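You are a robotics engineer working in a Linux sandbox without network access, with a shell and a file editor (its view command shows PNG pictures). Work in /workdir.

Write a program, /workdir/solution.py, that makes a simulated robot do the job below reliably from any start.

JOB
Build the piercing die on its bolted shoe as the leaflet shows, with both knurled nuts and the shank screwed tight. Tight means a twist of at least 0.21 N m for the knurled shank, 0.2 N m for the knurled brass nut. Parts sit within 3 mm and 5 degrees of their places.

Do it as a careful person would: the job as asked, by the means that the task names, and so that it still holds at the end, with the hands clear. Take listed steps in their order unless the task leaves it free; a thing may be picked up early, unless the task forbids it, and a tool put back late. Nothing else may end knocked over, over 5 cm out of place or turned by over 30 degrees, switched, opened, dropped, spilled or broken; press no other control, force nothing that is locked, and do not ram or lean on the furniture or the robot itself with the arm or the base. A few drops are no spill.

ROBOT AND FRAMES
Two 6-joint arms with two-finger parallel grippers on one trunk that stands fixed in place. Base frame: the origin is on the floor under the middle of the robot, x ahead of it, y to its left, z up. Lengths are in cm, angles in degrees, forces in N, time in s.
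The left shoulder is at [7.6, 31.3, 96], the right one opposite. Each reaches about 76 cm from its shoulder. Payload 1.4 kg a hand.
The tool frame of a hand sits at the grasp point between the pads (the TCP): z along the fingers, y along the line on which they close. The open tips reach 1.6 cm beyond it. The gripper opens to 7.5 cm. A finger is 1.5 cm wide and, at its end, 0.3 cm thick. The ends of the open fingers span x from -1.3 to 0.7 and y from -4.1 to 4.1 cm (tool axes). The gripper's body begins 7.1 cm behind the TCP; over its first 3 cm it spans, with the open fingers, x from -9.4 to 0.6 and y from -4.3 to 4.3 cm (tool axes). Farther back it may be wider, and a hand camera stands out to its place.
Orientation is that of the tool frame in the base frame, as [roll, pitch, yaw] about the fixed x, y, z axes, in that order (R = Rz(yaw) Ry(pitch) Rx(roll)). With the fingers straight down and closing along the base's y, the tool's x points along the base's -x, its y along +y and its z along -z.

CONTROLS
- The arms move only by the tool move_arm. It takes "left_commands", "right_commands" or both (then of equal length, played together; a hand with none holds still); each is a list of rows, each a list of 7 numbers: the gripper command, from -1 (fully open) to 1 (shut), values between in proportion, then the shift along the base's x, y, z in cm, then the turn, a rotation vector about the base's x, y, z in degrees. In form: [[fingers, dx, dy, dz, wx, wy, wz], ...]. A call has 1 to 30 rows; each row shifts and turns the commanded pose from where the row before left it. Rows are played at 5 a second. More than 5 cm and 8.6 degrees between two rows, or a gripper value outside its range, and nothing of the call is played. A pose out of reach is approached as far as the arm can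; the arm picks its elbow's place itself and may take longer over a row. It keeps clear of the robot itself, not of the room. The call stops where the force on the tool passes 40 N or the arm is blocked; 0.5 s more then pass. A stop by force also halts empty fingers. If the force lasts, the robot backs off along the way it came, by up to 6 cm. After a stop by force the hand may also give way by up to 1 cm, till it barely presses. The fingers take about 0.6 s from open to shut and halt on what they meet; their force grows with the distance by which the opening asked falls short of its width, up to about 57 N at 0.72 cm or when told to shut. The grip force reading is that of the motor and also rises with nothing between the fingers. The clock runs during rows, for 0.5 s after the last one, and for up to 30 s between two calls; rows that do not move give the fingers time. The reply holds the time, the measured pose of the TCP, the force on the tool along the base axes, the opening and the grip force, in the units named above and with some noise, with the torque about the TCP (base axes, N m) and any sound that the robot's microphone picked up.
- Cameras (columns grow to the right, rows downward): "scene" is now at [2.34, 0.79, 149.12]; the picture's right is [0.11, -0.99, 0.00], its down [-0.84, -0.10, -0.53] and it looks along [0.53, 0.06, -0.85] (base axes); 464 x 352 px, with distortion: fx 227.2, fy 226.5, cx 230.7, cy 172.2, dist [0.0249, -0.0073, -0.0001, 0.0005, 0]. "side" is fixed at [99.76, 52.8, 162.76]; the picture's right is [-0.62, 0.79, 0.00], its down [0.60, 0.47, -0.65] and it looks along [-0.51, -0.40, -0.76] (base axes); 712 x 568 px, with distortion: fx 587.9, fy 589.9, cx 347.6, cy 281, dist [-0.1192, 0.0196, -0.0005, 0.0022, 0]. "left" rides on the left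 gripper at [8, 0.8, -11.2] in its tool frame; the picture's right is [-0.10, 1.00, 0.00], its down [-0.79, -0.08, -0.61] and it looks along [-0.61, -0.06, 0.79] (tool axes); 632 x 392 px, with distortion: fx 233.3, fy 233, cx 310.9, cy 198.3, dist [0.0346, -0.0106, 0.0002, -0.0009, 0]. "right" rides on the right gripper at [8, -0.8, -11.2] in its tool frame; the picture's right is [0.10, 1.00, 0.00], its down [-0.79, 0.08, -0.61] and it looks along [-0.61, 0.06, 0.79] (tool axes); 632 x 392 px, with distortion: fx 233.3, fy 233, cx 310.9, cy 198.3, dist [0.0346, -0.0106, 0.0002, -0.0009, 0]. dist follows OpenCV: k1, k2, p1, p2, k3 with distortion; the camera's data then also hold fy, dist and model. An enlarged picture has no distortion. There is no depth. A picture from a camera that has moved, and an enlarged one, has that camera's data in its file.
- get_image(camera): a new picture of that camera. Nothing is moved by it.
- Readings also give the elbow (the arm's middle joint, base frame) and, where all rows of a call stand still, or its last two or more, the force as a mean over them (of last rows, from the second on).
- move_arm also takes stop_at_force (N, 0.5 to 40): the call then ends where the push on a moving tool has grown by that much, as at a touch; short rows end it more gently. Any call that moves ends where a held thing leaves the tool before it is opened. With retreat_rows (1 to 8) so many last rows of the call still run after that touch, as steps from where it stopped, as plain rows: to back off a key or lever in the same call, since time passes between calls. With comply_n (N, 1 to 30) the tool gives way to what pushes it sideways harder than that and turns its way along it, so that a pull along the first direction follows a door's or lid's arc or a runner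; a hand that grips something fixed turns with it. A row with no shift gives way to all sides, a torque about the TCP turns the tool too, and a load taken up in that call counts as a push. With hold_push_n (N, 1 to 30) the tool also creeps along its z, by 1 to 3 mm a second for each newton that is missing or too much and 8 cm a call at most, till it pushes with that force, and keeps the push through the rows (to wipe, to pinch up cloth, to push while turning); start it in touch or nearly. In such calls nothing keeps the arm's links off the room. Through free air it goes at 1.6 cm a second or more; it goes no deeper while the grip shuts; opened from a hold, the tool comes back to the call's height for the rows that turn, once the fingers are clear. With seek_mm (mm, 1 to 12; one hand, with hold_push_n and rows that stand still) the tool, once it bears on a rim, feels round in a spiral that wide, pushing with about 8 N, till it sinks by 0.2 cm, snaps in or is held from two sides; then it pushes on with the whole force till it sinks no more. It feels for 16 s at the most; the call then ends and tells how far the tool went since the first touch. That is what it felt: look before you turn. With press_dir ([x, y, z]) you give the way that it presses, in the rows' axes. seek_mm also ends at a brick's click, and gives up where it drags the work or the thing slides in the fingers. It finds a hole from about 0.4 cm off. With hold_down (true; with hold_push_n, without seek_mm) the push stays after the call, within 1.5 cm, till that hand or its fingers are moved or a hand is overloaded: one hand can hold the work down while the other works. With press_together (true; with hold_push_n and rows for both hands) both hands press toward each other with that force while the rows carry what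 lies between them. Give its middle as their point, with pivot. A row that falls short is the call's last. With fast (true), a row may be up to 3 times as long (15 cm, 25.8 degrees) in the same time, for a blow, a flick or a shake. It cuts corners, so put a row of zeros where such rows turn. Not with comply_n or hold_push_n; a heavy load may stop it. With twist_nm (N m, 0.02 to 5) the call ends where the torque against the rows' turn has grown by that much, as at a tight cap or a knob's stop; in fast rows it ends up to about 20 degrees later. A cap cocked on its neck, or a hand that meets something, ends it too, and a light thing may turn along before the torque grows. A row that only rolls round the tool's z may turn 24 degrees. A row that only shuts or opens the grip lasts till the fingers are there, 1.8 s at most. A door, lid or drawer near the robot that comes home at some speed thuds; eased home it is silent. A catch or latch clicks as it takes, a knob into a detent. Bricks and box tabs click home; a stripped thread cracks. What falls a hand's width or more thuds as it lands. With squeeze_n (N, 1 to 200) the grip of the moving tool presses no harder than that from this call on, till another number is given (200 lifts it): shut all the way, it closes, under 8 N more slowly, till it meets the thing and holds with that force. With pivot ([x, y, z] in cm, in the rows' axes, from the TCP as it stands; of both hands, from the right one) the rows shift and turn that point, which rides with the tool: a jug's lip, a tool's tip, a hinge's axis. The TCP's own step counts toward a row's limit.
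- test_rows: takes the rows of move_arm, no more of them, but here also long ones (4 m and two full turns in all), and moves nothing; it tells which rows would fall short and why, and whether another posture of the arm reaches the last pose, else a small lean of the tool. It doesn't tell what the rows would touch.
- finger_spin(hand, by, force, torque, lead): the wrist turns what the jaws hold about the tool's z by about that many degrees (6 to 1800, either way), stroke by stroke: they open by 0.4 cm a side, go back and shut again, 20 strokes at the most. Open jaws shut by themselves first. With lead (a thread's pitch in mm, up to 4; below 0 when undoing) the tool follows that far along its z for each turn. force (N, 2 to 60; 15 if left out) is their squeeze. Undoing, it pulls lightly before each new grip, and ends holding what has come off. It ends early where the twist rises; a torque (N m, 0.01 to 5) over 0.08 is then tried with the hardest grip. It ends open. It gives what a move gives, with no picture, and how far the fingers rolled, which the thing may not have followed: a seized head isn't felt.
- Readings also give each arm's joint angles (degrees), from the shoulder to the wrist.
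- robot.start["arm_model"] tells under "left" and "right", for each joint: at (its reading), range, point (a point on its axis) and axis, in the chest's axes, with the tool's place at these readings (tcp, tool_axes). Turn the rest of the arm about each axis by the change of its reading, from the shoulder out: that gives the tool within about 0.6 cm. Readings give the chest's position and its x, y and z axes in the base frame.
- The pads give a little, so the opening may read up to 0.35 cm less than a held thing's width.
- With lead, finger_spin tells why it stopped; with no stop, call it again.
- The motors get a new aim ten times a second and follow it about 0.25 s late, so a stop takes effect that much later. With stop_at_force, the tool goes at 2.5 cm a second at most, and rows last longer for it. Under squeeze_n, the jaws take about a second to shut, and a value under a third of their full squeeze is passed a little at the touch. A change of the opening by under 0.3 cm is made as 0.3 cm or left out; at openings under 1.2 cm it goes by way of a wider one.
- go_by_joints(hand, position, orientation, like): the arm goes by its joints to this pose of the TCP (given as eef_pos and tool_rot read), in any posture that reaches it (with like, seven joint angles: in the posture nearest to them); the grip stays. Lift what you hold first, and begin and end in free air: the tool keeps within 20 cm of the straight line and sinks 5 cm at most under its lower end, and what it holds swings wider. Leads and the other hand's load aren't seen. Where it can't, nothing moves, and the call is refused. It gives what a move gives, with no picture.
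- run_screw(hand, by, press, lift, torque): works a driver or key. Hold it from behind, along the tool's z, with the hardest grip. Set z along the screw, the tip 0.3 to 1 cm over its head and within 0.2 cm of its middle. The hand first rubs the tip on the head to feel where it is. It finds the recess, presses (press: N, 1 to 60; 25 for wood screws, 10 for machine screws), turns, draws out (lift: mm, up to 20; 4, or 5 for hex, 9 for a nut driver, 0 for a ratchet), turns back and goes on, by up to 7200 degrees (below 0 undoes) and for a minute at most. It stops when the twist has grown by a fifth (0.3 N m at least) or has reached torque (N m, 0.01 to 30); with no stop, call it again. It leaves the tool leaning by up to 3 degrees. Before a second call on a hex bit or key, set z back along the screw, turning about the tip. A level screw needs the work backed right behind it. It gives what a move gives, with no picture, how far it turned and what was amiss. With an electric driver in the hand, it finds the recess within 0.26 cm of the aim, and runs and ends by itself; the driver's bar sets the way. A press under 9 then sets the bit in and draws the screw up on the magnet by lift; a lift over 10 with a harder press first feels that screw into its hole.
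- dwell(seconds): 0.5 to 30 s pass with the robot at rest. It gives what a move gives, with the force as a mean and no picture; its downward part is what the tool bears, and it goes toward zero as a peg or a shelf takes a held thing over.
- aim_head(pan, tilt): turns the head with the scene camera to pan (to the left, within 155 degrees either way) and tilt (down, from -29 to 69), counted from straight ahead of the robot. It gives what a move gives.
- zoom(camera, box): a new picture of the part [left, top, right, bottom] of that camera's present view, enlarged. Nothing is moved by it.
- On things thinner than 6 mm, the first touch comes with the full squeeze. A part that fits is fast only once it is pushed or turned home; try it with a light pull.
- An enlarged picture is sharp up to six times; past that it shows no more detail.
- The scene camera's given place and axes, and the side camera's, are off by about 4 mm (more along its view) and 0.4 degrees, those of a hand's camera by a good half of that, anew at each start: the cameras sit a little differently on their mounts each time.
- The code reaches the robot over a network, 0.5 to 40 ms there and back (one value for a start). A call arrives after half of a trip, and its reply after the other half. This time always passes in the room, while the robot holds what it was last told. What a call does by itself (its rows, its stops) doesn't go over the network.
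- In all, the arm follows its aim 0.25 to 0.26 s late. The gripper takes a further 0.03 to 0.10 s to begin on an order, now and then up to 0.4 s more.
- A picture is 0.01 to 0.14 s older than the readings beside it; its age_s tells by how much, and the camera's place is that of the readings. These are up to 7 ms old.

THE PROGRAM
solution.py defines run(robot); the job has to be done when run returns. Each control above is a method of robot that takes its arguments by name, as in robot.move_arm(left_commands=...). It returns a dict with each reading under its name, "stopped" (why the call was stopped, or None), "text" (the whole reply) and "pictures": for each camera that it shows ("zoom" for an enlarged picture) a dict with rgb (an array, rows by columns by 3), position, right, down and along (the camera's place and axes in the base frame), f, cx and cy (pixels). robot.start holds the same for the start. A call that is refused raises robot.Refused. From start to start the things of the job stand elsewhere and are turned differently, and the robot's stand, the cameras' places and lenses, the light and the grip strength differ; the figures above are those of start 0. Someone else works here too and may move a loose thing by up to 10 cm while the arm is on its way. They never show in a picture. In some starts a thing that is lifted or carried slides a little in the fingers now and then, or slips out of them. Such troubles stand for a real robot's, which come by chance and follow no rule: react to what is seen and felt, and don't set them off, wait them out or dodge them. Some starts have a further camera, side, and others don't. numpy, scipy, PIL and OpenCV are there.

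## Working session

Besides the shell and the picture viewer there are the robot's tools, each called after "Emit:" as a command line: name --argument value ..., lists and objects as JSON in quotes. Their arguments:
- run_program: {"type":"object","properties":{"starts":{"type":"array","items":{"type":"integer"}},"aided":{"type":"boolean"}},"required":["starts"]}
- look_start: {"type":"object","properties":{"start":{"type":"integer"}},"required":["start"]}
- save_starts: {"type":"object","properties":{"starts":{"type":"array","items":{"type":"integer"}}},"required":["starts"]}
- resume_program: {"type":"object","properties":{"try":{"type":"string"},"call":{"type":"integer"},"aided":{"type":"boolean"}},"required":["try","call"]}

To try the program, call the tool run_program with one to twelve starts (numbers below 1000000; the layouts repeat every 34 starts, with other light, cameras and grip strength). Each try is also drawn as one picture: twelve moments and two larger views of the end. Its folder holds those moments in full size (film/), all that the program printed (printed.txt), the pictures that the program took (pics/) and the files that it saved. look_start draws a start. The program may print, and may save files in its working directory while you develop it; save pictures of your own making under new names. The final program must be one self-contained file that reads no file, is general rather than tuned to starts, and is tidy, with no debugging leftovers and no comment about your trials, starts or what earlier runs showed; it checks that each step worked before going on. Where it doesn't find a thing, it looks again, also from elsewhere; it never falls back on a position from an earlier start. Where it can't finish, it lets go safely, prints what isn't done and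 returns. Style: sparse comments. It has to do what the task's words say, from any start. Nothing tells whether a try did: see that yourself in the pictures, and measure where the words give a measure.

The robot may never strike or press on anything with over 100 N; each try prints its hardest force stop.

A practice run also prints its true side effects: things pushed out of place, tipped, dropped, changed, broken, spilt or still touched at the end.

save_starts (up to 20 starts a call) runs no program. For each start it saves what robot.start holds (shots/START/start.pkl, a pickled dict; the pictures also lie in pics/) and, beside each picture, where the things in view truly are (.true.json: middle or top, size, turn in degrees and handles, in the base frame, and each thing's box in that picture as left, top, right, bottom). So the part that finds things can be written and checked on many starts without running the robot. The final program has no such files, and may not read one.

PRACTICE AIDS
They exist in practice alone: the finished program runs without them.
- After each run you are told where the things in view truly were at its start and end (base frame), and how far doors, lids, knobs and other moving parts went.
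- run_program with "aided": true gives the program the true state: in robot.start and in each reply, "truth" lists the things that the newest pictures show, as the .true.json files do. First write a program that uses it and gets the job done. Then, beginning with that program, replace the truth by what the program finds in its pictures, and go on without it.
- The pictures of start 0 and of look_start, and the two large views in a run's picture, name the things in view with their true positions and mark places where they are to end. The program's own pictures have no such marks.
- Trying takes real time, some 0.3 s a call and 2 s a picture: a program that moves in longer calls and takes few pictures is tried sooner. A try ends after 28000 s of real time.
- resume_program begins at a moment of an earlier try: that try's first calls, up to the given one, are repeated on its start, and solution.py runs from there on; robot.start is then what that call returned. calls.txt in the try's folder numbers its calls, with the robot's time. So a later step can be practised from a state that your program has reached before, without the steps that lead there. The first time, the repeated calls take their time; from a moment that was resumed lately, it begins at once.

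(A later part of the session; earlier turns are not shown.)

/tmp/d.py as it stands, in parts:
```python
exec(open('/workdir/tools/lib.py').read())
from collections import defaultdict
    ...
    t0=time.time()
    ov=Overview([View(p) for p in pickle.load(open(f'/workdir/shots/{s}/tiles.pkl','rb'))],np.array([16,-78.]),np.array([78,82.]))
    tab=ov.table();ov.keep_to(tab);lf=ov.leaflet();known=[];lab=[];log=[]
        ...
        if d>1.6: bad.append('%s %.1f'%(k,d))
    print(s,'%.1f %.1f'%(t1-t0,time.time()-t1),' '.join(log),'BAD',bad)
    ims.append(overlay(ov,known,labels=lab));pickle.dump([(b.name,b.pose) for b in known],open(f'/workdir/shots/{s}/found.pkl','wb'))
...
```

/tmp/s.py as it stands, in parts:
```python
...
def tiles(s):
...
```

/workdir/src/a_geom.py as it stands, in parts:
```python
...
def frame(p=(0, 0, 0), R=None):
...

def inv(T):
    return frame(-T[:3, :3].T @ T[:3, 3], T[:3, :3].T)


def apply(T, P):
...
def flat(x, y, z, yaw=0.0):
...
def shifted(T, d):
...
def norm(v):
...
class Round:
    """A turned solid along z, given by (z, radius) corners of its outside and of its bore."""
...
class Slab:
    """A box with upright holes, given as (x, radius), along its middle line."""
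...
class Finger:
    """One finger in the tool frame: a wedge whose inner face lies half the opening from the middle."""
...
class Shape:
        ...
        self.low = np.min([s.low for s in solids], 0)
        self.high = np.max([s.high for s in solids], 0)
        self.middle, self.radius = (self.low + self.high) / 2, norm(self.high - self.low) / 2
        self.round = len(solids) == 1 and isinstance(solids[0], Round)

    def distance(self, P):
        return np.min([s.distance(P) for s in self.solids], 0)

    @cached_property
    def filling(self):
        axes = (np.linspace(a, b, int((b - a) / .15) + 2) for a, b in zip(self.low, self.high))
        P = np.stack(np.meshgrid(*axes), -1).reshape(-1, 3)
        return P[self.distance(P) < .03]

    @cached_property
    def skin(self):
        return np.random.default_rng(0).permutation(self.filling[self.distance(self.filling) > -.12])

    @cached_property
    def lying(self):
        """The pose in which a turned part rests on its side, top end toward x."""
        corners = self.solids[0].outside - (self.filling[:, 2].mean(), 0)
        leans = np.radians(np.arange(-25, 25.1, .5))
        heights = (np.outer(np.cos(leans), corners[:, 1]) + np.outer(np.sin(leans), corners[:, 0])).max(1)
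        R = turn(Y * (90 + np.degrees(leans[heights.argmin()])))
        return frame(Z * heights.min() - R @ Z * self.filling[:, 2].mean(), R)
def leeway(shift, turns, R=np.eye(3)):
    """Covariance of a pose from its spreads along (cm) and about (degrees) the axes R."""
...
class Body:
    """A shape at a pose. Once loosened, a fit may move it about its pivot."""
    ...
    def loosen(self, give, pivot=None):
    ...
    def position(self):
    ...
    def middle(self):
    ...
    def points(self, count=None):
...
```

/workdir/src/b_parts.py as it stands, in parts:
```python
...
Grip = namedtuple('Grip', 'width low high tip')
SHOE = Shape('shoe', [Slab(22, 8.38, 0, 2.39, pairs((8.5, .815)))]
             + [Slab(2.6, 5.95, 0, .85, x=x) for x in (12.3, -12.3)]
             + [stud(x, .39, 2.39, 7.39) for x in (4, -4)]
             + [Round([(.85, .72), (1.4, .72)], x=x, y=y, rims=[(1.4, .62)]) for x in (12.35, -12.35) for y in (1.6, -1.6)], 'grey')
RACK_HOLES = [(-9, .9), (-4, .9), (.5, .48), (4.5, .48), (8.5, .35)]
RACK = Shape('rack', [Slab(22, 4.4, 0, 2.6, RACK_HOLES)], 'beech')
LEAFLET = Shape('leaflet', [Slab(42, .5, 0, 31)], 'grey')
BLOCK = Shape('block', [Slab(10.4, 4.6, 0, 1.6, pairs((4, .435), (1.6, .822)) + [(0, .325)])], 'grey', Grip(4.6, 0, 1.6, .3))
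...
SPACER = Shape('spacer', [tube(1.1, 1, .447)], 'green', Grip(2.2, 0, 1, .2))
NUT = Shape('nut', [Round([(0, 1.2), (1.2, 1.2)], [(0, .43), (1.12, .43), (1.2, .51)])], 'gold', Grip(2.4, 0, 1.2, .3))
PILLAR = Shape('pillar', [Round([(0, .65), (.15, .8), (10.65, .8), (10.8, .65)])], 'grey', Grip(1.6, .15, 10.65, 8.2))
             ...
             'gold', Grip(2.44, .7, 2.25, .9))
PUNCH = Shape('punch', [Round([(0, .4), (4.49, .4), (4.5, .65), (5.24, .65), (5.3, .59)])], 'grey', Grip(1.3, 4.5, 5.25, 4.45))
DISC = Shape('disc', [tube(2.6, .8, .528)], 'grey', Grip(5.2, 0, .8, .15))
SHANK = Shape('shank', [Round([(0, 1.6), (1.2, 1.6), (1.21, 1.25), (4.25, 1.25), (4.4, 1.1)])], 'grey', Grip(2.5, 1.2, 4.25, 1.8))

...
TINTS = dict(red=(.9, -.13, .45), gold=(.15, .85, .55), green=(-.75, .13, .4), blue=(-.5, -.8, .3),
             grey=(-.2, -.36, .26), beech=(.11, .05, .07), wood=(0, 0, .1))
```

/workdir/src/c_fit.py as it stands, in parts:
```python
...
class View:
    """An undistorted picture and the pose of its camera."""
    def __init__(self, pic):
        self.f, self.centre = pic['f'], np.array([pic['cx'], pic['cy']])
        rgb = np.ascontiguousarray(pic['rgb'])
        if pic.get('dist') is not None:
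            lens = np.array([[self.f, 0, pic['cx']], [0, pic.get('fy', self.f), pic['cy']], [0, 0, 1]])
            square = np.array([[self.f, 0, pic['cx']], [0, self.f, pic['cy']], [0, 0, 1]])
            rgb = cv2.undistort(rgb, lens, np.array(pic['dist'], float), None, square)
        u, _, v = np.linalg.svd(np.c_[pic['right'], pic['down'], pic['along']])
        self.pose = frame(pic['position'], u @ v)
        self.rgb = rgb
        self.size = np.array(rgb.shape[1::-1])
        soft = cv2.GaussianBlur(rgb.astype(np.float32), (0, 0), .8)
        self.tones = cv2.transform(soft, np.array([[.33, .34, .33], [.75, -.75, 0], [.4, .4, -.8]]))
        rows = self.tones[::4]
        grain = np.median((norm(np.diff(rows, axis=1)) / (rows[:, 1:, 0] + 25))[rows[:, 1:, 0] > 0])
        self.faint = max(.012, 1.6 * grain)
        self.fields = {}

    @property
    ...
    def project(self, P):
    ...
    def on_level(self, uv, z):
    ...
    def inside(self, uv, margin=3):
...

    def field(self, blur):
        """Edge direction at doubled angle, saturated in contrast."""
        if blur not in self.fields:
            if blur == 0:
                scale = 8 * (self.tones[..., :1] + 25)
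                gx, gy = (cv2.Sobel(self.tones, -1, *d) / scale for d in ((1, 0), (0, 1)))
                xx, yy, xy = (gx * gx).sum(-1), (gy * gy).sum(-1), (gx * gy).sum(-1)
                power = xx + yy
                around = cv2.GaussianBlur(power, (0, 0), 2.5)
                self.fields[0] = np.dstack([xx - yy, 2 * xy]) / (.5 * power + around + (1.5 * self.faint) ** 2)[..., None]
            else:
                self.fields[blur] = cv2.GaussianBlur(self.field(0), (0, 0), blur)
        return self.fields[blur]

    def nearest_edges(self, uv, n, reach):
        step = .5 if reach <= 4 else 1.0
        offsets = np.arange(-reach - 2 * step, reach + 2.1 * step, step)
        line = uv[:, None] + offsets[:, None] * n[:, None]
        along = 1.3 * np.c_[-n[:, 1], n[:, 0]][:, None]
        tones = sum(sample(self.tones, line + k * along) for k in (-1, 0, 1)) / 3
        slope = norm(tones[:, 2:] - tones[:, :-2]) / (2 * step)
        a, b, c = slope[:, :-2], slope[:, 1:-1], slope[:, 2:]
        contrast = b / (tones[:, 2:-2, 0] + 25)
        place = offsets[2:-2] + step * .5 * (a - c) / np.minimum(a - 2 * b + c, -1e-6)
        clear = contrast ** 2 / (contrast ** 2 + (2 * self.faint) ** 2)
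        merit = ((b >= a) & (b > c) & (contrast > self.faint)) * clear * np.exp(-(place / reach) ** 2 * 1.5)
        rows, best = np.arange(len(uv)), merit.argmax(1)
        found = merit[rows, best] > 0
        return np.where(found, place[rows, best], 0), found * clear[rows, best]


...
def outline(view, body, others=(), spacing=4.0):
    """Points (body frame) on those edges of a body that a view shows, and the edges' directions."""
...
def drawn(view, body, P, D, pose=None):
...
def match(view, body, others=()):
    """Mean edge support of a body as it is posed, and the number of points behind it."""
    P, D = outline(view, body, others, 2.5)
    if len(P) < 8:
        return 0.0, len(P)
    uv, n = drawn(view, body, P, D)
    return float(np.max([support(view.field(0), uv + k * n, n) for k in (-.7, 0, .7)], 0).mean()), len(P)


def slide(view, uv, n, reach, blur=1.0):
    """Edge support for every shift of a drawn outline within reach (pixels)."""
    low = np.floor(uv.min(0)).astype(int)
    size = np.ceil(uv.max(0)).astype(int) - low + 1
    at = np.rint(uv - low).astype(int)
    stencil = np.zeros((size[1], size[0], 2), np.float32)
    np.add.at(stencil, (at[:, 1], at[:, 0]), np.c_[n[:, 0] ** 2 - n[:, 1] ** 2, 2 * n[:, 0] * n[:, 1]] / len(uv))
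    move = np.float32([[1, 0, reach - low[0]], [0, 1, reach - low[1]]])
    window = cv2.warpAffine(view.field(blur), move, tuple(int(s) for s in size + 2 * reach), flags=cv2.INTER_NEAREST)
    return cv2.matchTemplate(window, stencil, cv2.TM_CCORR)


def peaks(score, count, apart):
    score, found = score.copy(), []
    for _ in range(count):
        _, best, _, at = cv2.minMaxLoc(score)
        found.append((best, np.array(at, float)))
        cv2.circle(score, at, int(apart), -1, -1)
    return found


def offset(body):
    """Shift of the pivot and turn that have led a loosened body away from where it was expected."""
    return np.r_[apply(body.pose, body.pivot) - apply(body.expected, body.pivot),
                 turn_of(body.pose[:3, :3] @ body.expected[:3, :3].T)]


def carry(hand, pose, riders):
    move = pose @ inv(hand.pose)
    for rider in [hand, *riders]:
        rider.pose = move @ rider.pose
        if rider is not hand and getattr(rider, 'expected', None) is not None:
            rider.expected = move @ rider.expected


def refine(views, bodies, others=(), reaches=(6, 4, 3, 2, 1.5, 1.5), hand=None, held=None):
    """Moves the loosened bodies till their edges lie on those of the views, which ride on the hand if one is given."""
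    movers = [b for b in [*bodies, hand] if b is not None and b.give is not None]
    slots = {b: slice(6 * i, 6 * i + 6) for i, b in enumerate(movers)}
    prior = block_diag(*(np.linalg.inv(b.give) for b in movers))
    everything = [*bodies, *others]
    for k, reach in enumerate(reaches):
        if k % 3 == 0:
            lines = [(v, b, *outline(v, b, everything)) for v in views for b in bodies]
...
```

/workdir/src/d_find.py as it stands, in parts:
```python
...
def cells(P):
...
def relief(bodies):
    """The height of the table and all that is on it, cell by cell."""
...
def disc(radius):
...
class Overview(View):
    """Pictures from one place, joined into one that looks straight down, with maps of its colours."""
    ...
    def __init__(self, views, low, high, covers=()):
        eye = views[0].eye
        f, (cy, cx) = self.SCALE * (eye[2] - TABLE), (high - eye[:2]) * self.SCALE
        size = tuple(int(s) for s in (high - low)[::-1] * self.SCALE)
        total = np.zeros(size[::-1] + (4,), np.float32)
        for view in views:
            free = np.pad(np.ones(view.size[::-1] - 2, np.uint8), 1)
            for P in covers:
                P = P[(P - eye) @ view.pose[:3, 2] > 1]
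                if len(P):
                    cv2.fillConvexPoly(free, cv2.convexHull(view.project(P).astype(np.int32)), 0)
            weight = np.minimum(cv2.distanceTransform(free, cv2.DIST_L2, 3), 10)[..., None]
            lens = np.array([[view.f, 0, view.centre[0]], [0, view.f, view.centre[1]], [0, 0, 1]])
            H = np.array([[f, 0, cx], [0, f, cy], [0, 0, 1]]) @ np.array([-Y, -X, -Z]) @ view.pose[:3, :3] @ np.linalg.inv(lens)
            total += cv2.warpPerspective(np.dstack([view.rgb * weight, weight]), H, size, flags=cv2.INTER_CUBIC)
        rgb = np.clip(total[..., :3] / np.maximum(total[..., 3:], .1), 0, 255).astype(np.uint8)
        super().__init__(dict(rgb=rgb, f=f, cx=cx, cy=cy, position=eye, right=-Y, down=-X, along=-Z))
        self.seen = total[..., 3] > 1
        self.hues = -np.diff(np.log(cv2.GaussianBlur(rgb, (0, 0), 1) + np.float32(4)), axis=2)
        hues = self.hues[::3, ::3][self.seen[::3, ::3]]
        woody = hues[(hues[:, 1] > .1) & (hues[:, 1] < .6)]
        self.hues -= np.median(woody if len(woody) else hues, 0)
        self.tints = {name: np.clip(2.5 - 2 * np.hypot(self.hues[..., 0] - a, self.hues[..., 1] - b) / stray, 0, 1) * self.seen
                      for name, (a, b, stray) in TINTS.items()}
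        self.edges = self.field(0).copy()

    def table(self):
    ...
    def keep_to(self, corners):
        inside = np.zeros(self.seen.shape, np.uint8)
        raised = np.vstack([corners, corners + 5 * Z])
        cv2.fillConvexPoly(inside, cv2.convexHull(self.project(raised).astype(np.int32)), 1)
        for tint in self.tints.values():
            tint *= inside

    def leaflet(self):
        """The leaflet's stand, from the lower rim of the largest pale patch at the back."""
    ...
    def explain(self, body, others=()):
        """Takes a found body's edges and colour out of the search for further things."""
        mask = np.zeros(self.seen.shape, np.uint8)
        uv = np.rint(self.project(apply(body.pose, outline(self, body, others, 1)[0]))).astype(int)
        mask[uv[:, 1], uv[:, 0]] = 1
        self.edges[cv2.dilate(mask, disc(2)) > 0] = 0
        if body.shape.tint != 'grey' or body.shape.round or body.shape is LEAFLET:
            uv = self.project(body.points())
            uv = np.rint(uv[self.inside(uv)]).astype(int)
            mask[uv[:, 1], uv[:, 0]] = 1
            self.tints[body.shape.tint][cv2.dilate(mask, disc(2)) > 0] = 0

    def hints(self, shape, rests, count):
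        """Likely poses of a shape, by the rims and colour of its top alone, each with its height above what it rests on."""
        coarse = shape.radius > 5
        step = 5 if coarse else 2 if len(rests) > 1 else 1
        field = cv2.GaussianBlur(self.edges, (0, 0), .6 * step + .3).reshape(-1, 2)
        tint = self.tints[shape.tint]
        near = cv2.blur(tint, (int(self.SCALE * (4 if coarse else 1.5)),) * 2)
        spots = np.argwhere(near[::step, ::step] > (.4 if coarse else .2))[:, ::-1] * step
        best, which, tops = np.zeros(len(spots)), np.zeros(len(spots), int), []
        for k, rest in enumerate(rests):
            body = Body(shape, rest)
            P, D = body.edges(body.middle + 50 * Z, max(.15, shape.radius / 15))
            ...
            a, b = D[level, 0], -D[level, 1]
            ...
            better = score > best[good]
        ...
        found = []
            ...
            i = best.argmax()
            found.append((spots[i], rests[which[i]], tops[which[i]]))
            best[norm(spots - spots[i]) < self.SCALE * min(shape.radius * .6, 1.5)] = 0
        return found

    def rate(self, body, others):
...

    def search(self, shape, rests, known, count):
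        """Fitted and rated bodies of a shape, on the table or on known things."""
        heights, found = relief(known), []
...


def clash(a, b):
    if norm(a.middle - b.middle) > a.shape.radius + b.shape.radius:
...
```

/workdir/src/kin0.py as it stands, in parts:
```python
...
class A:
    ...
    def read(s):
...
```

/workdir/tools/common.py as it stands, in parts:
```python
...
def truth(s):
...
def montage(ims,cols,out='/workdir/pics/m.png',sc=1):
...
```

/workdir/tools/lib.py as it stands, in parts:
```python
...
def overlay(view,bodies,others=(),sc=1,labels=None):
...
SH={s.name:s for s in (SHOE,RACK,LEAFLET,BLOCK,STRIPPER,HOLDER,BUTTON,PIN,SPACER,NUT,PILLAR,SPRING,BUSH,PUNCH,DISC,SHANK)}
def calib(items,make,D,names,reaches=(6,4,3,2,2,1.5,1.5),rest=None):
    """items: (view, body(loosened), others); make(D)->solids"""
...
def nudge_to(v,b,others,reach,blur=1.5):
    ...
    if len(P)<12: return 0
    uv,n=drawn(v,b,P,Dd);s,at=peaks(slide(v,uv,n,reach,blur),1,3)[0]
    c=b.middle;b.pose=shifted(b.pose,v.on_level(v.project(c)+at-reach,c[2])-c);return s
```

View /workdir/pics/m.png

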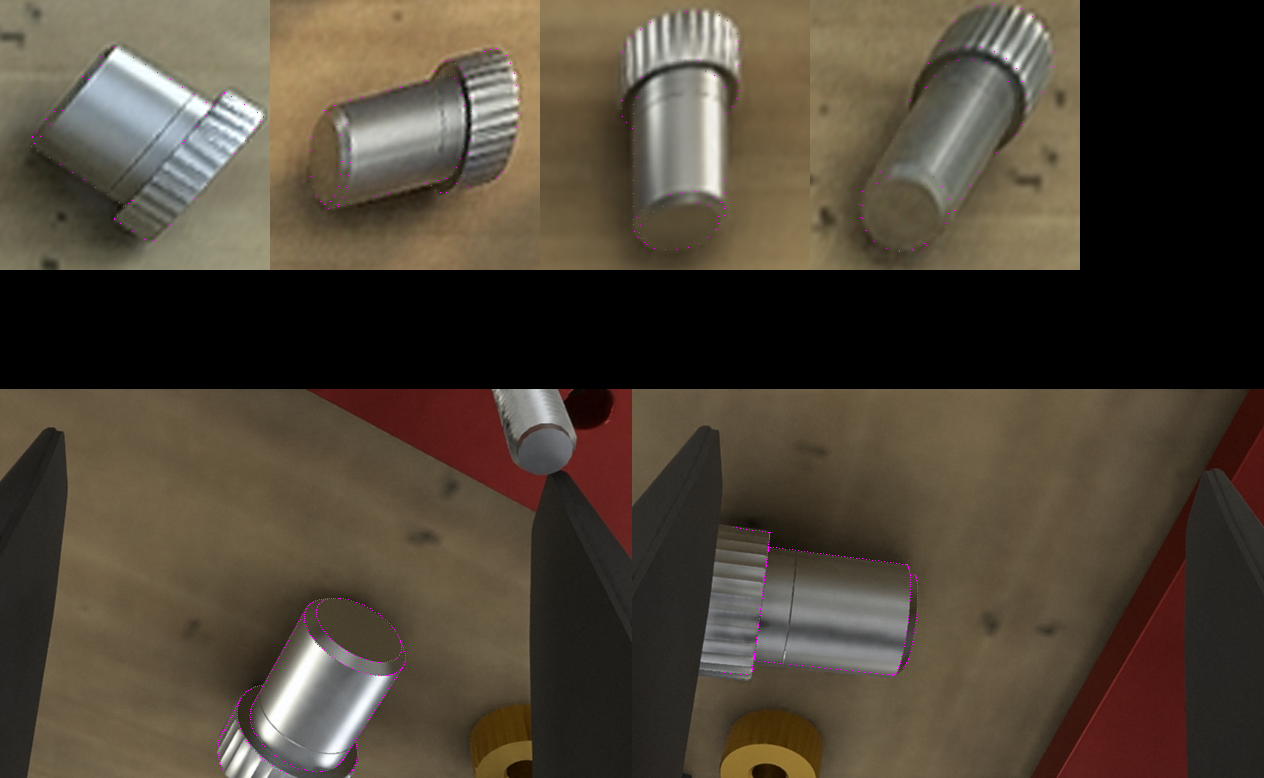

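```bash
cd /workdir && python - <<'E'
s=open('src/b_parts.py').read()
s=s.replace("[(-9, .9), (-4, .9), (.5, .48), (4.5, .48), (8.5, .35)]","[(-8.9, .92), (-3.9, .92), (.6, .5), (4.6, .5), (8.4, .37)]").replace("Slab(22, 4.4, 0, 2.6, RACK_HOLES)","Slab(21.75, 4.8, 0, 2.4, RACK_HOLES)")
s=s.replace("[(0, .4), (4.49, .4), (4.5, .65), (5.24, .65), (5.3, .59)])], 'grey', Grip(1.3, 4.5, 5.25, 4.45))","[(0, .4), (4.59, .4), (4.6, .65), (5.24, .65), (5.3, .59)])], 'grey', Grip(1.3, 4.6, 5.25, 4.45))")
s=s.replace("SHANK = Shape('shank', [Round([(0, 1.6), (1.2, 1.6), (1.21, 1.25), (4.25, 1.25), (4.4, 1.1)])], 'grey', Grip(2.5, 1.2, 4.25, 1.8))","SHANK = Shape('shank', [Round([(0, 1.52), (1.19, 1.52), (1.2, 1.21), (4.17, 1.21), (4.37, 1.01)])], 'grey', Grip(2.4, 1.2, 4.15, 1.8))")
s=s.replace("[(0, .43), (1.12, .43), (1.2, .51)]","[(0, .42), (1.11, .42), (1.2, .51)]")
open('src/b_parts.py','w').write(s)
s=open('src/d_find.py').read()
s=s.replace('''        for tint in self.tints.values():
            tint *= inside
''','''        for tint in self.tints.values():
            tint *= inside
        self.corners = corners
''')
s=s.replace('''            found.append((spots[i], rests[which[i]], tops[which[i]]))
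''','''            found.append((spots[i], which[i]))
''').replace("        return found\n\n    def rate","        return found, tops\n\n    def rate")
s=s.replace('"""Likely poses of a shape, by the rims and colour of its top alone, each with its height above what it rests on."""','"""Likely places and rests of a shape, by the rims and colour of its top alone, and the middle of each rest\'s top."""')
i=s.index("    def search(");j=s.index("def clash")
s=s[:i]+'''    def aimed(self, body):
        """Shifts a body by up to 1.5 cm to where its whole outline fits best, and tells how well."""
        P, D = outline(self, body, (), 3)
        if len(P) < 8:
            return 0.0
        uv, n = drawn(self, body, P, D)
        score, at = peak(slide(self.edges, uv, n, 18, 1.2))
        body.pose = shifted(body.pose, self.on_level(self.project(body.middle) + at - 18, body.middle[2]) - body.middle)
        return score

    def search(self, shape, rests, known, count):
        """Fitted and rated bodies of a shape, on the table or on known things."""
        heights, found = relief(known), []
        hints, tops = self.hints(shape, rests, count)
        for uv, k in hints:
            levels = np.arange(TABLE + 14, TABLE + .5, -.05)
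            below = heights[cells(self.on_level(uv, levels[:, None] + tops[k][2]))]
            perches = [*below[abs(below - levels) < .04][:1]] if shape.radius < 3.5 else []
            for z in [TABLE] + perches:
                tries = range(len(rests)) if shape.round else {k, (k + len(rests) // 2) % len(rests)} if shape is RACK else [k]
                bodies = [Body(shape, shifted(rests[i], self.on_level(uv, z + tops[i][2]) - tops[i])) for i in tries]
                for body in sorted(bodies, key=self.aimed)[-2:] if len(bodies) > 1 else bodies:
                    near = [o for o in known if norm((o.middle - body.middle)[:2]) < o.shape.radius + shape.radius + 12]
                    refine([self], [body.loosen(leeway((.5, .5, 0), (0, 0, 8)))], near, (4, 3, 2, 1.5) if len(rests) > 1 else (2, 1.5))
                    if inland(self.corners, body.middle) > 0 and not any(clash(body, o) for o in near):
                        found.append((self.rate(body, near), body))
        return found


def inland(corners, p):
    return cv2.pointPolygonTest(corners[:, :2].astype(np.float32), (float(p[0]), float(p[1])), True)


'''+s[j:]
open('src/d_find.py','w').write(s)
s=open('src/c_fit.py').read()
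i=s.index("def slide(");j=s.index("def offset(")
s=s[:i]+'''def slide(field, uv, n, reach, blur):
    """Edge support for every shift of a drawn outline within reach (pixels)."""
    low = np.floor(uv.min(0)).astype(int) - int(2 * blur)
    size = np.ceil(uv.max(0)).astype(int) - low + 1 + int(2 * blur)
    at = np.rint(uv - low).astype(int)
    stencil = np.zeros((size[1], size[0], 2), np.float32)
    np.add.at(stencil, (at[:, 1], at[:, 0]), np.c_[n[:, 0] ** 2 - n[:, 1] ** 2, 2 * n[:, 0] * n[:, 1]] / len(uv))
    move = np.float32([[1, 0, reach - low[0]], [0, 1, reach - low[1]]])
    window = cv2.warpAffine(field, move, tuple(int(s) for s in size + 2 * reach), flags=cv2.INTER_NEAREST)
    return cv2.matchTemplate(window, cv2.GaussianBlur(stencil, (0, 0), blur), cv2.TM_CCORR)


def peak(score):
    _, best, _, at = cv2.minMaxLoc(score)
    return best, np.array(at, float)


'''+s[j:]
i=s.index("    def field(");j=s.index("    def nearest_edges")
s=s[:i]+'''    @cached_property
    def edges(self):
        """Edge direction at doubled angle, saturated in contrast."""
        gx, gy = (cv2.Sobel(self.tones, -1, *d) for d in ((1, 0), (0, 1)))
        scale = (8 * (self.tones[..., 0] + 25)) ** 2
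        xx, yy, xy = (np.einsum('ijk,ijk->ij', a, b) / scale for a, b in ((gx, gx), (gy, gy), (gx, gy)))
        around = cv2.GaussianBlur(xx + yy, (0, 0), 2.5)
        return np.dstack([xx - yy, 2 * xy]) / (.5 * (xx + yy) + around + np.float32(1.5 * self.faint) ** 2)[..., None]

'''+s[j:]
s=s.replace("        self.fields = {}\n","").replace("view.field(0)","view.edges")
open('src/c_fit.py','w').write(s)
s=open('src/d_find.py').read().replace("        self.edges = self.field(0).copy()\n","");open('src/d_find.py','w').write(s)
s=open('tools/lib.py').read().replace("peaks(slide(v,uv,n,reach,blur),1,3)[0]","peak(slide(v.edges,uv,n,reach,blur))");open('tools/lib.py','w').write(s)
s=open('/tmp/d.py').read().replace("np.array([16,-78.]),np.array([78,82.])","np.array([16,-95.]),np.array([78,95.])").replace("' '.join(log)","' '.join(l for l in log if l[:4] not in('leaf','shoe','hold','stri','bloc','spri','spac','nut ','disc','bush','()'))");open('/tmp/d.py','w').write(s)
E
python /tmp/d.py 0 1 2 3 4 5 6 7 8 9 10 11 12 13
```

```text
0 0.6 3.5 rack 0.65 0.42 0.45 0.23 0.29 (str 0.52) shank 0.57 (spr 0.23 bus 0.22) button 0.75 button 0.69 (but 0.30) pin 0.59 (pin 0.29) BAD []
1 0.4 2.8 rack 0.64 0.64 0.46 0.50 0.30 (rac 0.64) (str 0.52) shank 0.67 (spr 0.27 bus 0.25 sha 0.11) button 0.68 button 0.63 (but 0.25) pin 0.52 (pin 0.42) BAD ['bush 1.6']
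2 0.4 2.9 rack 0.65 0.64 0.65 0.56 0.55 (rac 0.62) (str 0.50) (bus 0.27 spr 0.26 spa 0.19) button 0.76 button 0.71 (but 0.27) pin 0.58 (pin 0.42) BAD ['pillar 1.7', 'punch 1.6', 'pillar 1.7', 'spacer 1.6']
3 0.4 2.8 rack 0.65 0.48 0.46 0.41 0.51 (rac 0.29) (str 0.46) shank 0.76 (sha 0.76 bus 0.33 spr 0.26) button 0.74 button 0.58 (but 0.22) pin 0.48 (pin 0.41) BAD ['holder 1.6', 'pillar 1.7', 'spring 1.6', 'bush 1.7', 'punch 1.6', 'pillar 1.7', 'spring 1.6', 'bush 1.7']
4 0.4 2.8 rack 0.74 0.58 0.49 0.20 0.20 (str 0.50) shank 0.66 (spr 0.36 bus 0.27) button 0.77 button 0.72 (but 0.23) pin 0.53 (pin 0.20) BAD []
5 0.4 2.6 rack 0.63 0.50 0.51 0.55 0.34 (str 0.51) shank 0.59 (spr 0.39 bus 0.31 sha 0.09) button 0.58 button 0.56 (but 0.33) pin 0.61 (pin 0.25) BAD []
6 0.4 2.9 rack 0.67 0.63 0.62 0.45 0.29 (str 0.50) (blo 0.36) shank 0.30 (spr 0.26 bus 0.25 sha 0.23 dis 0.23) button 0.71 button 0.66 (but 0.31) pin 0.69 (pin 0.44) BAD []
7 0.5 2.7 rack 0.67 0.60 0.64 0.50 0.48 (rac 0.67) (str 0.55) shank 0.59 (sha 0.35 spr 0.30 bus 0.23) button 0.77 button 0.75 (but 0.38) pin 0.58 (pin 0.24) BAD []
8 0.4 2.7 rack 0.61 0.47 0.48 0.50 0.50 (rac 0.61) (str 0.45) shank 0.55 (spr 0.23 bus 0.20 spa 0.16) button 0.74 button 0.72 (but 0.23) pin 0.60 (pin 0.18) BAD []
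9 0.5 2.6 rack 0.67 0.43 0.45 0.26 0.28 (str 0.58) shank 0.73 (bus 0.28 spr 0.23) button 0.69 button 0.65 (but 0.26) pin 0.59 (pin 0.23) BAD []
10 0.5 2.7 rack 0.64 0.62 0.64 0.60 0.37 (rac 0.64) (str 0.51) shank 0.63 (bus 0.21 spr 0.21 sha 0.07) button 0.63 button 0.59 (but 0.22) pin 0.57 (pin 0.25) BAD []
11 0.4 2.5 rack 0.55 0.50 0.51 0.24 0.26 (rac 0.55) (str 0.47) shank 0.60 (sha 0.39 spa 0.31 bus 0.22 spr 0.20) button 0.64 button 0.60 (but 0.26) pin 0.64 (pin 0.58) BAD []
12 0.4 3.0 rack 0.68 0.50 0.50 0.36 0.52 (rac 0.68) (str 0.48) shank 0.65 (sha 0.31 bus 0.27 spr 0.25) button 0.74 button 0.61 (but 0.33) pin 0.65 (pin 0.21) BAD []
13 0.5 2.7 rack 0.64 0.68 0.70 0.57 0.57 (str 0.53) (blo 0.43) shank 0.63 (bus 0.24 spr 0.22 spa 0.13 sha 0.08) button 0.66 button 0.61 (but 0.31) pin 0.55 (pin 0.30) BAD []
```

```bash
cd /workdir && cat > /tmp/v.py <<'E'
exec(open('/workdir/tools/lib.py').read())
ims=[]
for s,name in ((0,'rack'),(4,'rack'),(2,None),(6,None)):
    found=[Body(SH[n],T) for n,T in pickle.load(open(f'/workdir/shots/{s}/found.pkl','rb'))]
    vs=[View(p) for p in pickle.load(open(f'/workdir/shots/{s}/tiles.pkl','rb'))]
    if name:
        c=[b for b in found if b.name==name][0].middle[:2]+(3,2);ov=Overview(vs,c-(9,14),c+(9,14));ims.append(overlay(ov,found,sc=2))
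    else:
        ov=Overview(vs,np.array([22,-70.]),np.array([68,2.]));ims.append(cv2.resize(overlay(ov,found),(672,432),interpolation=cv2.INTER_AREA))
montage(ims,2)
E
python /tmp/v.py
```

```text
(no output)
```

View /workdir/pics/m.png

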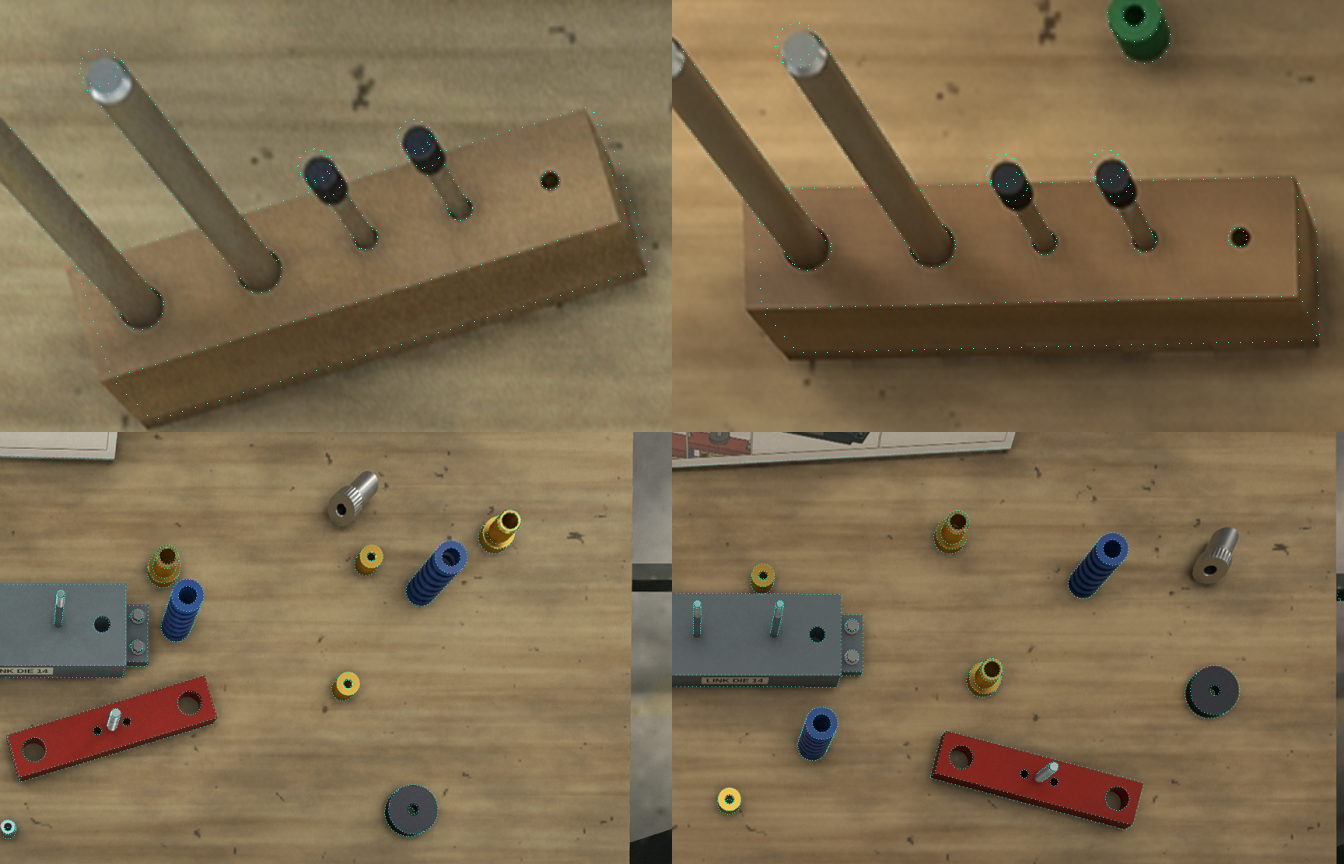

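```bash
cd /workdir && cat > /tmp/k3.py <<'E'
exec(open('/workdir/tools/lib.py').read())
racks=[]
for s in range(14):
    found=[Body(SH[n],T) for n,T in pickle.load(open(f'/workdir/shots/{s}/found.pkl','rb'))]
    vs=[View(p) for p in pickle.load(open(f'/workdir/shots/{s}/tiles.pkl','rb'))]
    for b in found:
        if b.name=='rack':
            ov=Overview(vs,b.middle[:2]-18,b.middle[:2]+18);ov.tints=ov.hues=None
            racks.append((ov,b.loosen(leeway((1,1,.5),(.3,.3,4)),np.zeros(3)),[]))
def mk(d):
    H=[(d['a'],d['r']),(d['a']+5,d['r']),(d['a']+9.5,d['p']),(d['a']+13.5,d['p']),(d['e'],d['q'])]
    z=d['z'];y=d['y']
    return [Slab(d['l'],d['w'],0,d['h'],H)]+[Round([(1,.8),(z+10.65,.8),(z+10.8,.65)],x=x,rims=[(z+10.65,.8),(z+10.8,.65)]) for x,_ in H[:2]]+[Round([(1,.4),(y+4.59,.4),(y+4.6,.65),(y+5.3,.65)],x=x,rims=[(y+4.6,.65),(y+5.3,.65)]) for x,_ in H[2:4]]
D=dict(l=21.5,w=4.8,h=2.4,a=-8.8,e=8.5,r=.92,p=.5,q=.37,z=.3,y=.3)
calib(racks,mk,D,list('lwhaerpqzy'),(6,4,3,3,2,2,2))
print([(round(match(v,b)[0],2),round(b.position[2],2)) for v,b,o in racks])
print([t for t in truth(0) if 'pillar' in t['name'] or 'piercing' in t['name']])
rec=pickle.load(open('runs/005_start0/rec.pkl','rb'));cl=[]
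for i in (26,27):
    v=View(rec[i]['pic']);hand=Body(Shape('hand',[Finger(1,7.5),Finger(-1,7.5)]),frame(*rec[i]['read']));best=[]
    for yw in range(-4,5,2):
      for dz in (-1,-.5,0,.5,1):
        b=Body(racks[0][1].shape,shifted(racks[0][1].pose@flat(0,0,0,yw),Z*dz));best.append((nudge_to(v,b,[hand],150,3),b))
    b=max(best,key=lambda t:t[0])[1];refine([v],[b.loosen(leeway(1,4))],[hand],(16,12,10,8,6,6,4,3,2));cl.append((v,b,[hand]));print(match(v,b,[hand]))
calib(cl,mk,D,list('lwhaerpqzy'),(10,8,6,4,3,2,2))
montage([overlay(v,[b],o) for v,b,o in cl],2)
E
python /tmp/k3.py
```

```text
14 l=21.324(0.048) w=4.805(0.010) h=2.374(0.014) a=-8.860(0.024) e=8.457(0.028) r=0.918(0.008) p=0.500(0.010) q=0.367(0.011) z=0.168(0.025) y=0.111(0.019)
[(0.88, np.float64(73.87)), (0.83, np.float64(73.53)), (0.86, np.float64(75.24)), (0.82, np.float64(74.1)), (0.9, np.float64(74.79)), (0.83, np.float64(74.13)), (0.83, np.float64(74.53)), (0.85, np.float64(74.6)), (0.83, np.float64(74.05)), (0.85, np.float64(73.95)), (0.85, np.float64(74.22)), (0.87, np.float64(73.97)), (0.88, np.float64(73.83)), (0.83, np.float64(74.78))]
[{'name': 'guide pillar', 'centre': [59.7, 52.3, 80.0], 'size': [1.6, 1.6, 10.8], 'yaw': -73.0, 'tilt': 0, 'foot_top_z': [74.6, 85.4], 'box': [344, 267, 354, 284]}, {'name': 'piercing punch', 'centre': [62.6, 43.2, 77.2], 'size': [1.3, 1.3, 5.3], 'yaw': -73.0, 'tilt': 0, 'foot_top_z': [74.6, 79.9], 'box': [305, 279, 312, 295]}, {'name': 'guide pillar', 'centre': [61.2, 47.5, 80.0], 'size': [1.6, 1.6, 10.8], 'yaw': -73.0, 'tilt': 0, 'foot_top_z': [74.6, 85.4], 'box': [323, 273, 331, 287]}]
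(0.8638644718650003, 735)
(0.9034993344788583, 1119)Traceback (most recent call last):
  File "/tmp/k3.py", line 25, in <module>
    calib(cl,mk,D,list('lwhaerpqzy'),(10,8,6,4,3,2,2))
    ~~~~~^^^^^^^^^^^^^^^^^^^^^^^^^^^^^^^^^^^^^^^^^^^^^
  File "<string>", line 18, in calib
  File "/workdir/src/c_fit.py", line 172, in refine
    back = -prior @ np.concatenate([offset(b) for b in movers])
                                    ~~~~~~^^^
  File "/workdir/src/c_fit.py", line 138, in offset
    turn_of(body.pose[:3, :3] @ body.expected[:3, :3].T)]
    ~~~~~~~^^^^^^^^^^^^^^^^^^^^^^^^^^^^^^^^^^^^^^^^^^^^^
  File "/workdir/src/a_geom.py", line 20, in turn_of
    return Rotation.from_matrix(R).as_rotvec(degrees=True)
           ~~~~~~~~~~~~~~~~~~~~^^^
  File "scipy/spatial/transform/_rotation.pyx", line 1143, in scipy.spatial.transform._rotation.Rotation.from_matrix
ValueError: Non-positive determinant (left-handed or null coordinate frame) in rotation matrix 0: [[20910.3  -1510.86     5.59]
 [-2687.82   194.21    -0.51]
 [ -797.22    57.6      3.1 ]].
```

```bash
cd /workdir && python - <<'E'
s=open('src/c_fit.py').read()
i=s.index("def carry(");j=s.index("def refine(")
s=s[:i]+'''def carry(hand, pose, riders):
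    move, hand.pose = pose @ inv(hand.pose), pose
    for rider in riders:
        rider.pose = move @ rider.pose
        if getattr(rider, 'expected', None) is not None:
            rider.expected = move @ rider.expected


'''+s[j:]
open('src/c_fit.py','w').write(s)
s=open('src/a_geom.py').read()
s=s.replace('''def inv(T):
    return frame(-T[:3, :3].T @ T[:3, 3], T[:3, :3].T)
''','''def inv(T):
    return np.linalg.inv(T)
''')
open('src/a_geom.py','w').write(s)
E
sed -i "s/^montage.*/montage([overlay(v,[b],o) for v,b,o in cl],2)/" /tmp/k3.py; python /tmp/k3.py | tail -3
```

```text
(0.8635407686351744, 735)
(0.9034539941793993, 1118)
2 l=20.926(0.133) w=4.780(0.038) h=2.260(0.016) a=-9.026(0.065) e=8.277(0.066) r=0.908(0.007) p=0.492(0.007) q=0.385(0.009) z=0.049(0.046) y=0.010(0.029)
```

View /workdir/pics/m.png

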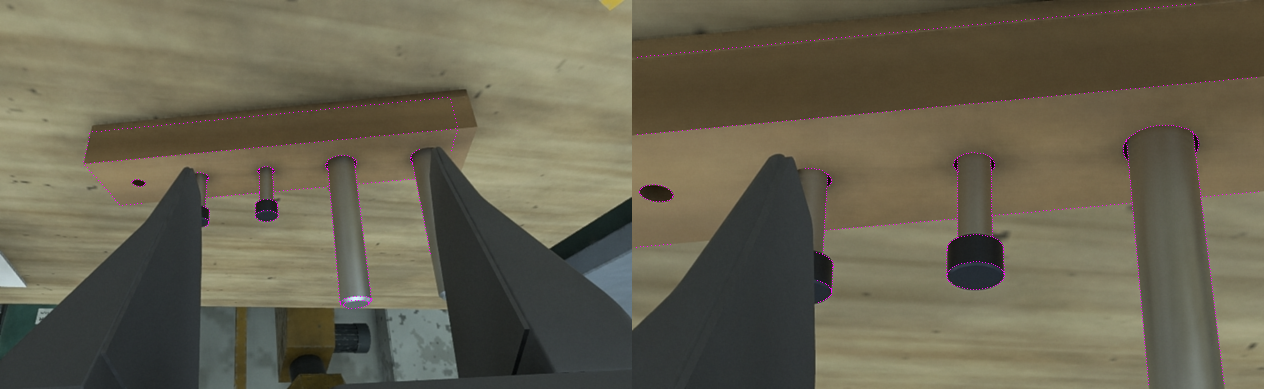

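```bash
cd /workdir && python - <<'E'
s=open('src/b_parts.py').read()
s=s.replace("[(-8.9, .92), (-3.9, .92), (.6, .5), (4.6, .5), (8.4, .37)]","[(-8.6, .91), (-3.6, .91), (.9, .5), (4.9, .5), (8.7, .38)]").replace("Slab(21.75, 4.8, 0, 2.4, RACK_HOLES)","Slab(21.9, 4.8, 0, 2.83, RACK_HOLES)")
s=s.replace("(4.17, 1.21), (4.37, 1.01)])], 'grey', Grip(2.4, 1.2, 4.15, 1.8))","(4.17, 1.21), (4.37, 1.01)], [(0, .55), (1.6, .55), (1.61, -2)],\n                              rims=[(0, 1.52), (0, .55), (1.19, 1.52), (1.2, 1.21), (4.17, 1.21), (4.37, 1.01)])],\n              'grey', Grip(2.4, 1.2, 4.15, 1.8))")
open('src/b_parts.py','w').write(s)
s=open('src/d_find.py').read()
s=s.replace('''                      for name, (a, b, stray) in TINTS.items()}
''','''                      for name, (a, b, stray) in TINTS.items()}
        self.strange = np.max([self.tints[name] for name in TINTS if name not in ('wood', 'beech')], 0)
''')
s=s.replace('''        inside = np.zeros(self.seen.shape, np.uint8)
        raised = np.vstack([corners, corners + 5 * Z])
        cv2.fillConvexPoly(inside, cv2.convexHull(self.project(raised).astype(np.int32)), 1)
        for tint in self.tints.values():
            tint *= inside
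        self.corners = corners
''','''        self.corners = corners
        top, over = (self.within(P) for P in (corners, np.vstack([corners, corners + 5 * Z])))
        self.strange *= cv2.erode(top, disc(8))
        for tint in self.tints.values():
            tint *= over

    def within(self, P):
        return cv2.fillConvexPoly(np.zeros(self.seen.shape, np.uint8), cv2.convexHull(self.project(P).astype(np.int32)), 1)
''')
i=s.index("        if body.shape.tint != 'grey' or");j=s.index("    def hints")
s=s[:i]+'''        uv = self.project(body.points())
        uv = np.rint(uv[self.inside(uv)]).astype(int)
        mask[uv[:, 1], uv[:, 0]] = 1
        self.strange[cv2.dilate(mask, disc(7)) > 0] = 0
        if body.shape not in (SHOE, BLOCK):
            self.tints[body.shape.tint][cv2.dilate(mask, disc(2)) > 0] = 0

    def patches(self, tint=None, least=.25):
        """Middles and areas of the patches that no found body explains, largest first."""
        mask = (self.strange * (self.tints[tint] if tint else 1) > .5).astype(np.uint8)
        mask = cv2.morphologyEx(cv2.morphologyEx(mask, cv2.MORPH_OPEN, disc(1)), cv2.MORPH_CLOSE, disc(4))
        _, _, stats, middles = cv2.connectedComponentsWithStats(mask)
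        found = zip(middles[1:], stats[1:, 4] / self.SCALE ** 2)
        return sorted((p for p in found if p[1] > least), key=lambda p: -p[1])

'''+s[j:]
s=s.replace('''        hints, tops = self.hints(shape, rests, count)
''','''        hints, tops = self.hints(shape, rests, count)
        if shape.round:
            hints += [(uv, 0) for uv, _ in self.patches(shape.tint)[:count] if all(norm(uv - h[0]) > 5 for h in hints)]
''')
s=s.replace("if len(bodies) > 1 else bodies:","if shape.round or shape is RACK else bodies:")
open('src/d_find.py','w').write(s)
s=open('/tmp/d.py').read().replace("    bad=[]","    log.append('patches '+str([(ov.on_level(u,75)[:2].round(),round(float(a),1)) for u,a in ov.patches()]))\n    bad=[]").replace('d>1.6','d>2');open('/tmp/d.py','w').write(s)
E
python /tmp/d.py 0 1 2 3 4 5 6 7 8 9 10 11 12 13 | sed 's/array//g'
```

```text
0 0.6 4.2 rack 0.76 0.64 0.68 0.55 0.53 (rac 0.76) (str 0.52) shank 0.57 (sha 0.25 dis 0.15) button 0.75 button 0.69 (but 0.29) pin 0.59 (pin 0.34) patches [] BAD []
1 0.4 3.8 rack 0.71 0.67 0.67 0.52 0.51 (rac 0.71) (str 0.52) shank 0.67 (sha 0.38 dis 0.10) button 0.68 button 0.63 (but 0.25) pin 0.52 (pin 0.51) patches [(([ 24., -72.]), 1.8), (([ 22., -71.]), 0.7)] BAD []
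2 0.5 3.8 rack 0.65 0.68 0.68 0.59 0.58 (rac 0.65) (str 0.50) shank 0.71 (sha 0.27 dis 0.15) button 0.76 button 0.71 (but 0.23) pin 0.58 (pin 0.16) patches [] BAD []
3 0.4 3.8 rack 0.76 0.65 0.66 0.55 0.54 (rac 0.76) (str 0.46) shank 0.76 (sha 0.13 dis 0.09) button 0.74 button 0.58 (but 0.20) pin 0.48 (pin 0.42) patches [] BAD []
4 0.4 3.8 rack 0.81 0.59 0.61 0.52 0.52 (rac 0.81) (str 0.50) shank 0.66 (sha 0.19 dis 0.13) button 0.77 button 0.72 (but 0.21) pin 0.52 (pin 0.20) patches [] BAD []
5 0.4 3.5 rack 0.75 0.67 0.66 0.56 0.56 (str 0.51) shank 0.59 (sha 0.38 dis 0.24 spr 0.20) button 0.58 button 0.56 (but 0.27) pin 0.61 (pin 0.60) patches [(([ 25., -73.]), 2.1)] BAD []
6 0.5 4.0 rack 0.81 0.63 0.62 0.47 0.49 (rac 0.81) (str 0.50) (blo 0.36) shank 0.68 (sha 0.31 dis 0.23) button 0.71 button 0.66 (but 0.30) pin 0.69 (pin 0.33) patches [(([ 51., -70.]), 63.5), (([ 32., -70.]), 25.5)] BAD []
7 0.5 3.8 rack 0.74 0.61 0.65 0.54 0.53 (rac 0.74) (str 0.55) shank 0.59 (spr 0.21 sha 0.11 dis 0.08) button 0.77 button 0.75 (but 0.25) pin 0.58 (pin 0.26) patches [] BAD []
8 0.4 3.7 rack 0.74 0.62 0.59 0.51 0.50 (rac 0.74) (str 0.45) shank 0.55 (sha 0.12 dis 0.10) button 0.74 button 0.72 (but 0.27) pin 0.60 (pin 0.18) patches [] BAD []
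9 0.5 3.6 rack 0.81 0.61 0.60 0.53 0.54 (rac 0.81) (str 0.58) shank 0.73 (spr 0.32 sha 0.12 dis 0.08) button 0.69 button 0.65 (but 0.25) pin 0.59 (pin 0.24) patches [] BAD []
10 0.5 3.9 rack 0.74 0.62 0.65 0.63 0.59 (rac 0.74) (str 0.51) shank 0.63 (dis 0.17 sha 0.12) button 0.63 button 0.59 (but 0.24) pin 0.57 (pin 0.40) patches [(([24., 72.]), 0.6)] BAD []
11 0.4 3.4 rack 0.65 0.65 0.63 0.53 0.56 (rac 0.64) (str 0.47) shank 0.60 (sha 0.41 dis 0.06) button 0.64 button 0.59 (but 0.31) pin 0.64 (pin 0.58) patches [(([74.,  9.]), 7.1)] BAD []
12 0.4 3.7 rack 0.77 0.64 0.68 0.54 0.53 (rac 0.77) (str 0.48) shank 0.65 (sha 0.39 dis 0.10) button 0.74 button 0.61 (but 0.33) pin 0.65 (pin 0.21) patches [] BAD []
13 0.5 3.4 rack 0.74 0.69 0.71 0.58 0.59 (rac 0.74) (str 0.53) (blo 0.43) shank 0.63 (sha 0.29 spr 0.23 dis 0.17) button 0.67 button 0.61 (but 0.31) pin 0.55 (pin 0.30) patches [] BAD []
```

```bash
cd /workdir
python - <<'E'
import sys;sys.path.insert(0,'/workdir/tools')
from common import *
rec=pickle.load(open('runs/005_start0/rec.pkl','rb'))
a=rec[1]['pic']['rgb'];print(rec[1]['width'],{k:v for k,v in rec[1]['pic'].items() if k!='rgb'})
exec(open('/workdir/tools/lib.py').read())
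ims=[]
for run,i in (('005_start0',1),('005_start0',5),('005_start34',9),('005_start34',11)):
    r=pickle.load(open(f'runs/{run}/rec.pkl','rb'))[i];v=View(r['pic']);T=frame(*r['read']);h=r['width']/2;print(r['width'],r['hand'],(inv(T)@v.pose)[:3,3])
    im=np.clip(v.rgb*1.8,0,255).astype(np.uint8)
    for s in (1,-1):
        for P,c in (([(.65,h,-6),(.65,h,1.6),(-.6,h,1.6),(-5.9,h,-4.2)],(255,0,0)),([(.65,h+3.1,-6),(.65,h+.76,-1.3),(.65,h+.22,1.6),(-.6,h+.22,1.6),(-3.25,h+.76,-1.3),(-5.9,h+2.2,-4.2)],(0,255,0))):
            cv2.polylines(im,[np.rint(v.project(apply(T,np.array(P)*(1,s,1)))).astype(np.int32)],False,c)
    ims.append(im)
montage(ims,2)
E
```

```text
7.5 {'position': array([ 16.51,  49.49, 109.96]), 'right': array([0.09, 1.  , 0.01]), 'down': array([ 0.8 , -0.08,  0.6 ]), 'along': array([ 0.6 , -0.05, -0.8 ]), 'f': 465.7, 'cx': 315.7, 'cy': 212.1, 'age_s': 0.105}
7.5 left [  8.     0.83 -11.17]
3.8 left [  8.01   0.83 -11.17]
7.5 right [  7.92  -0.94 -11.13]
7.5 right [  7.93  -0.94 -11.13]
```

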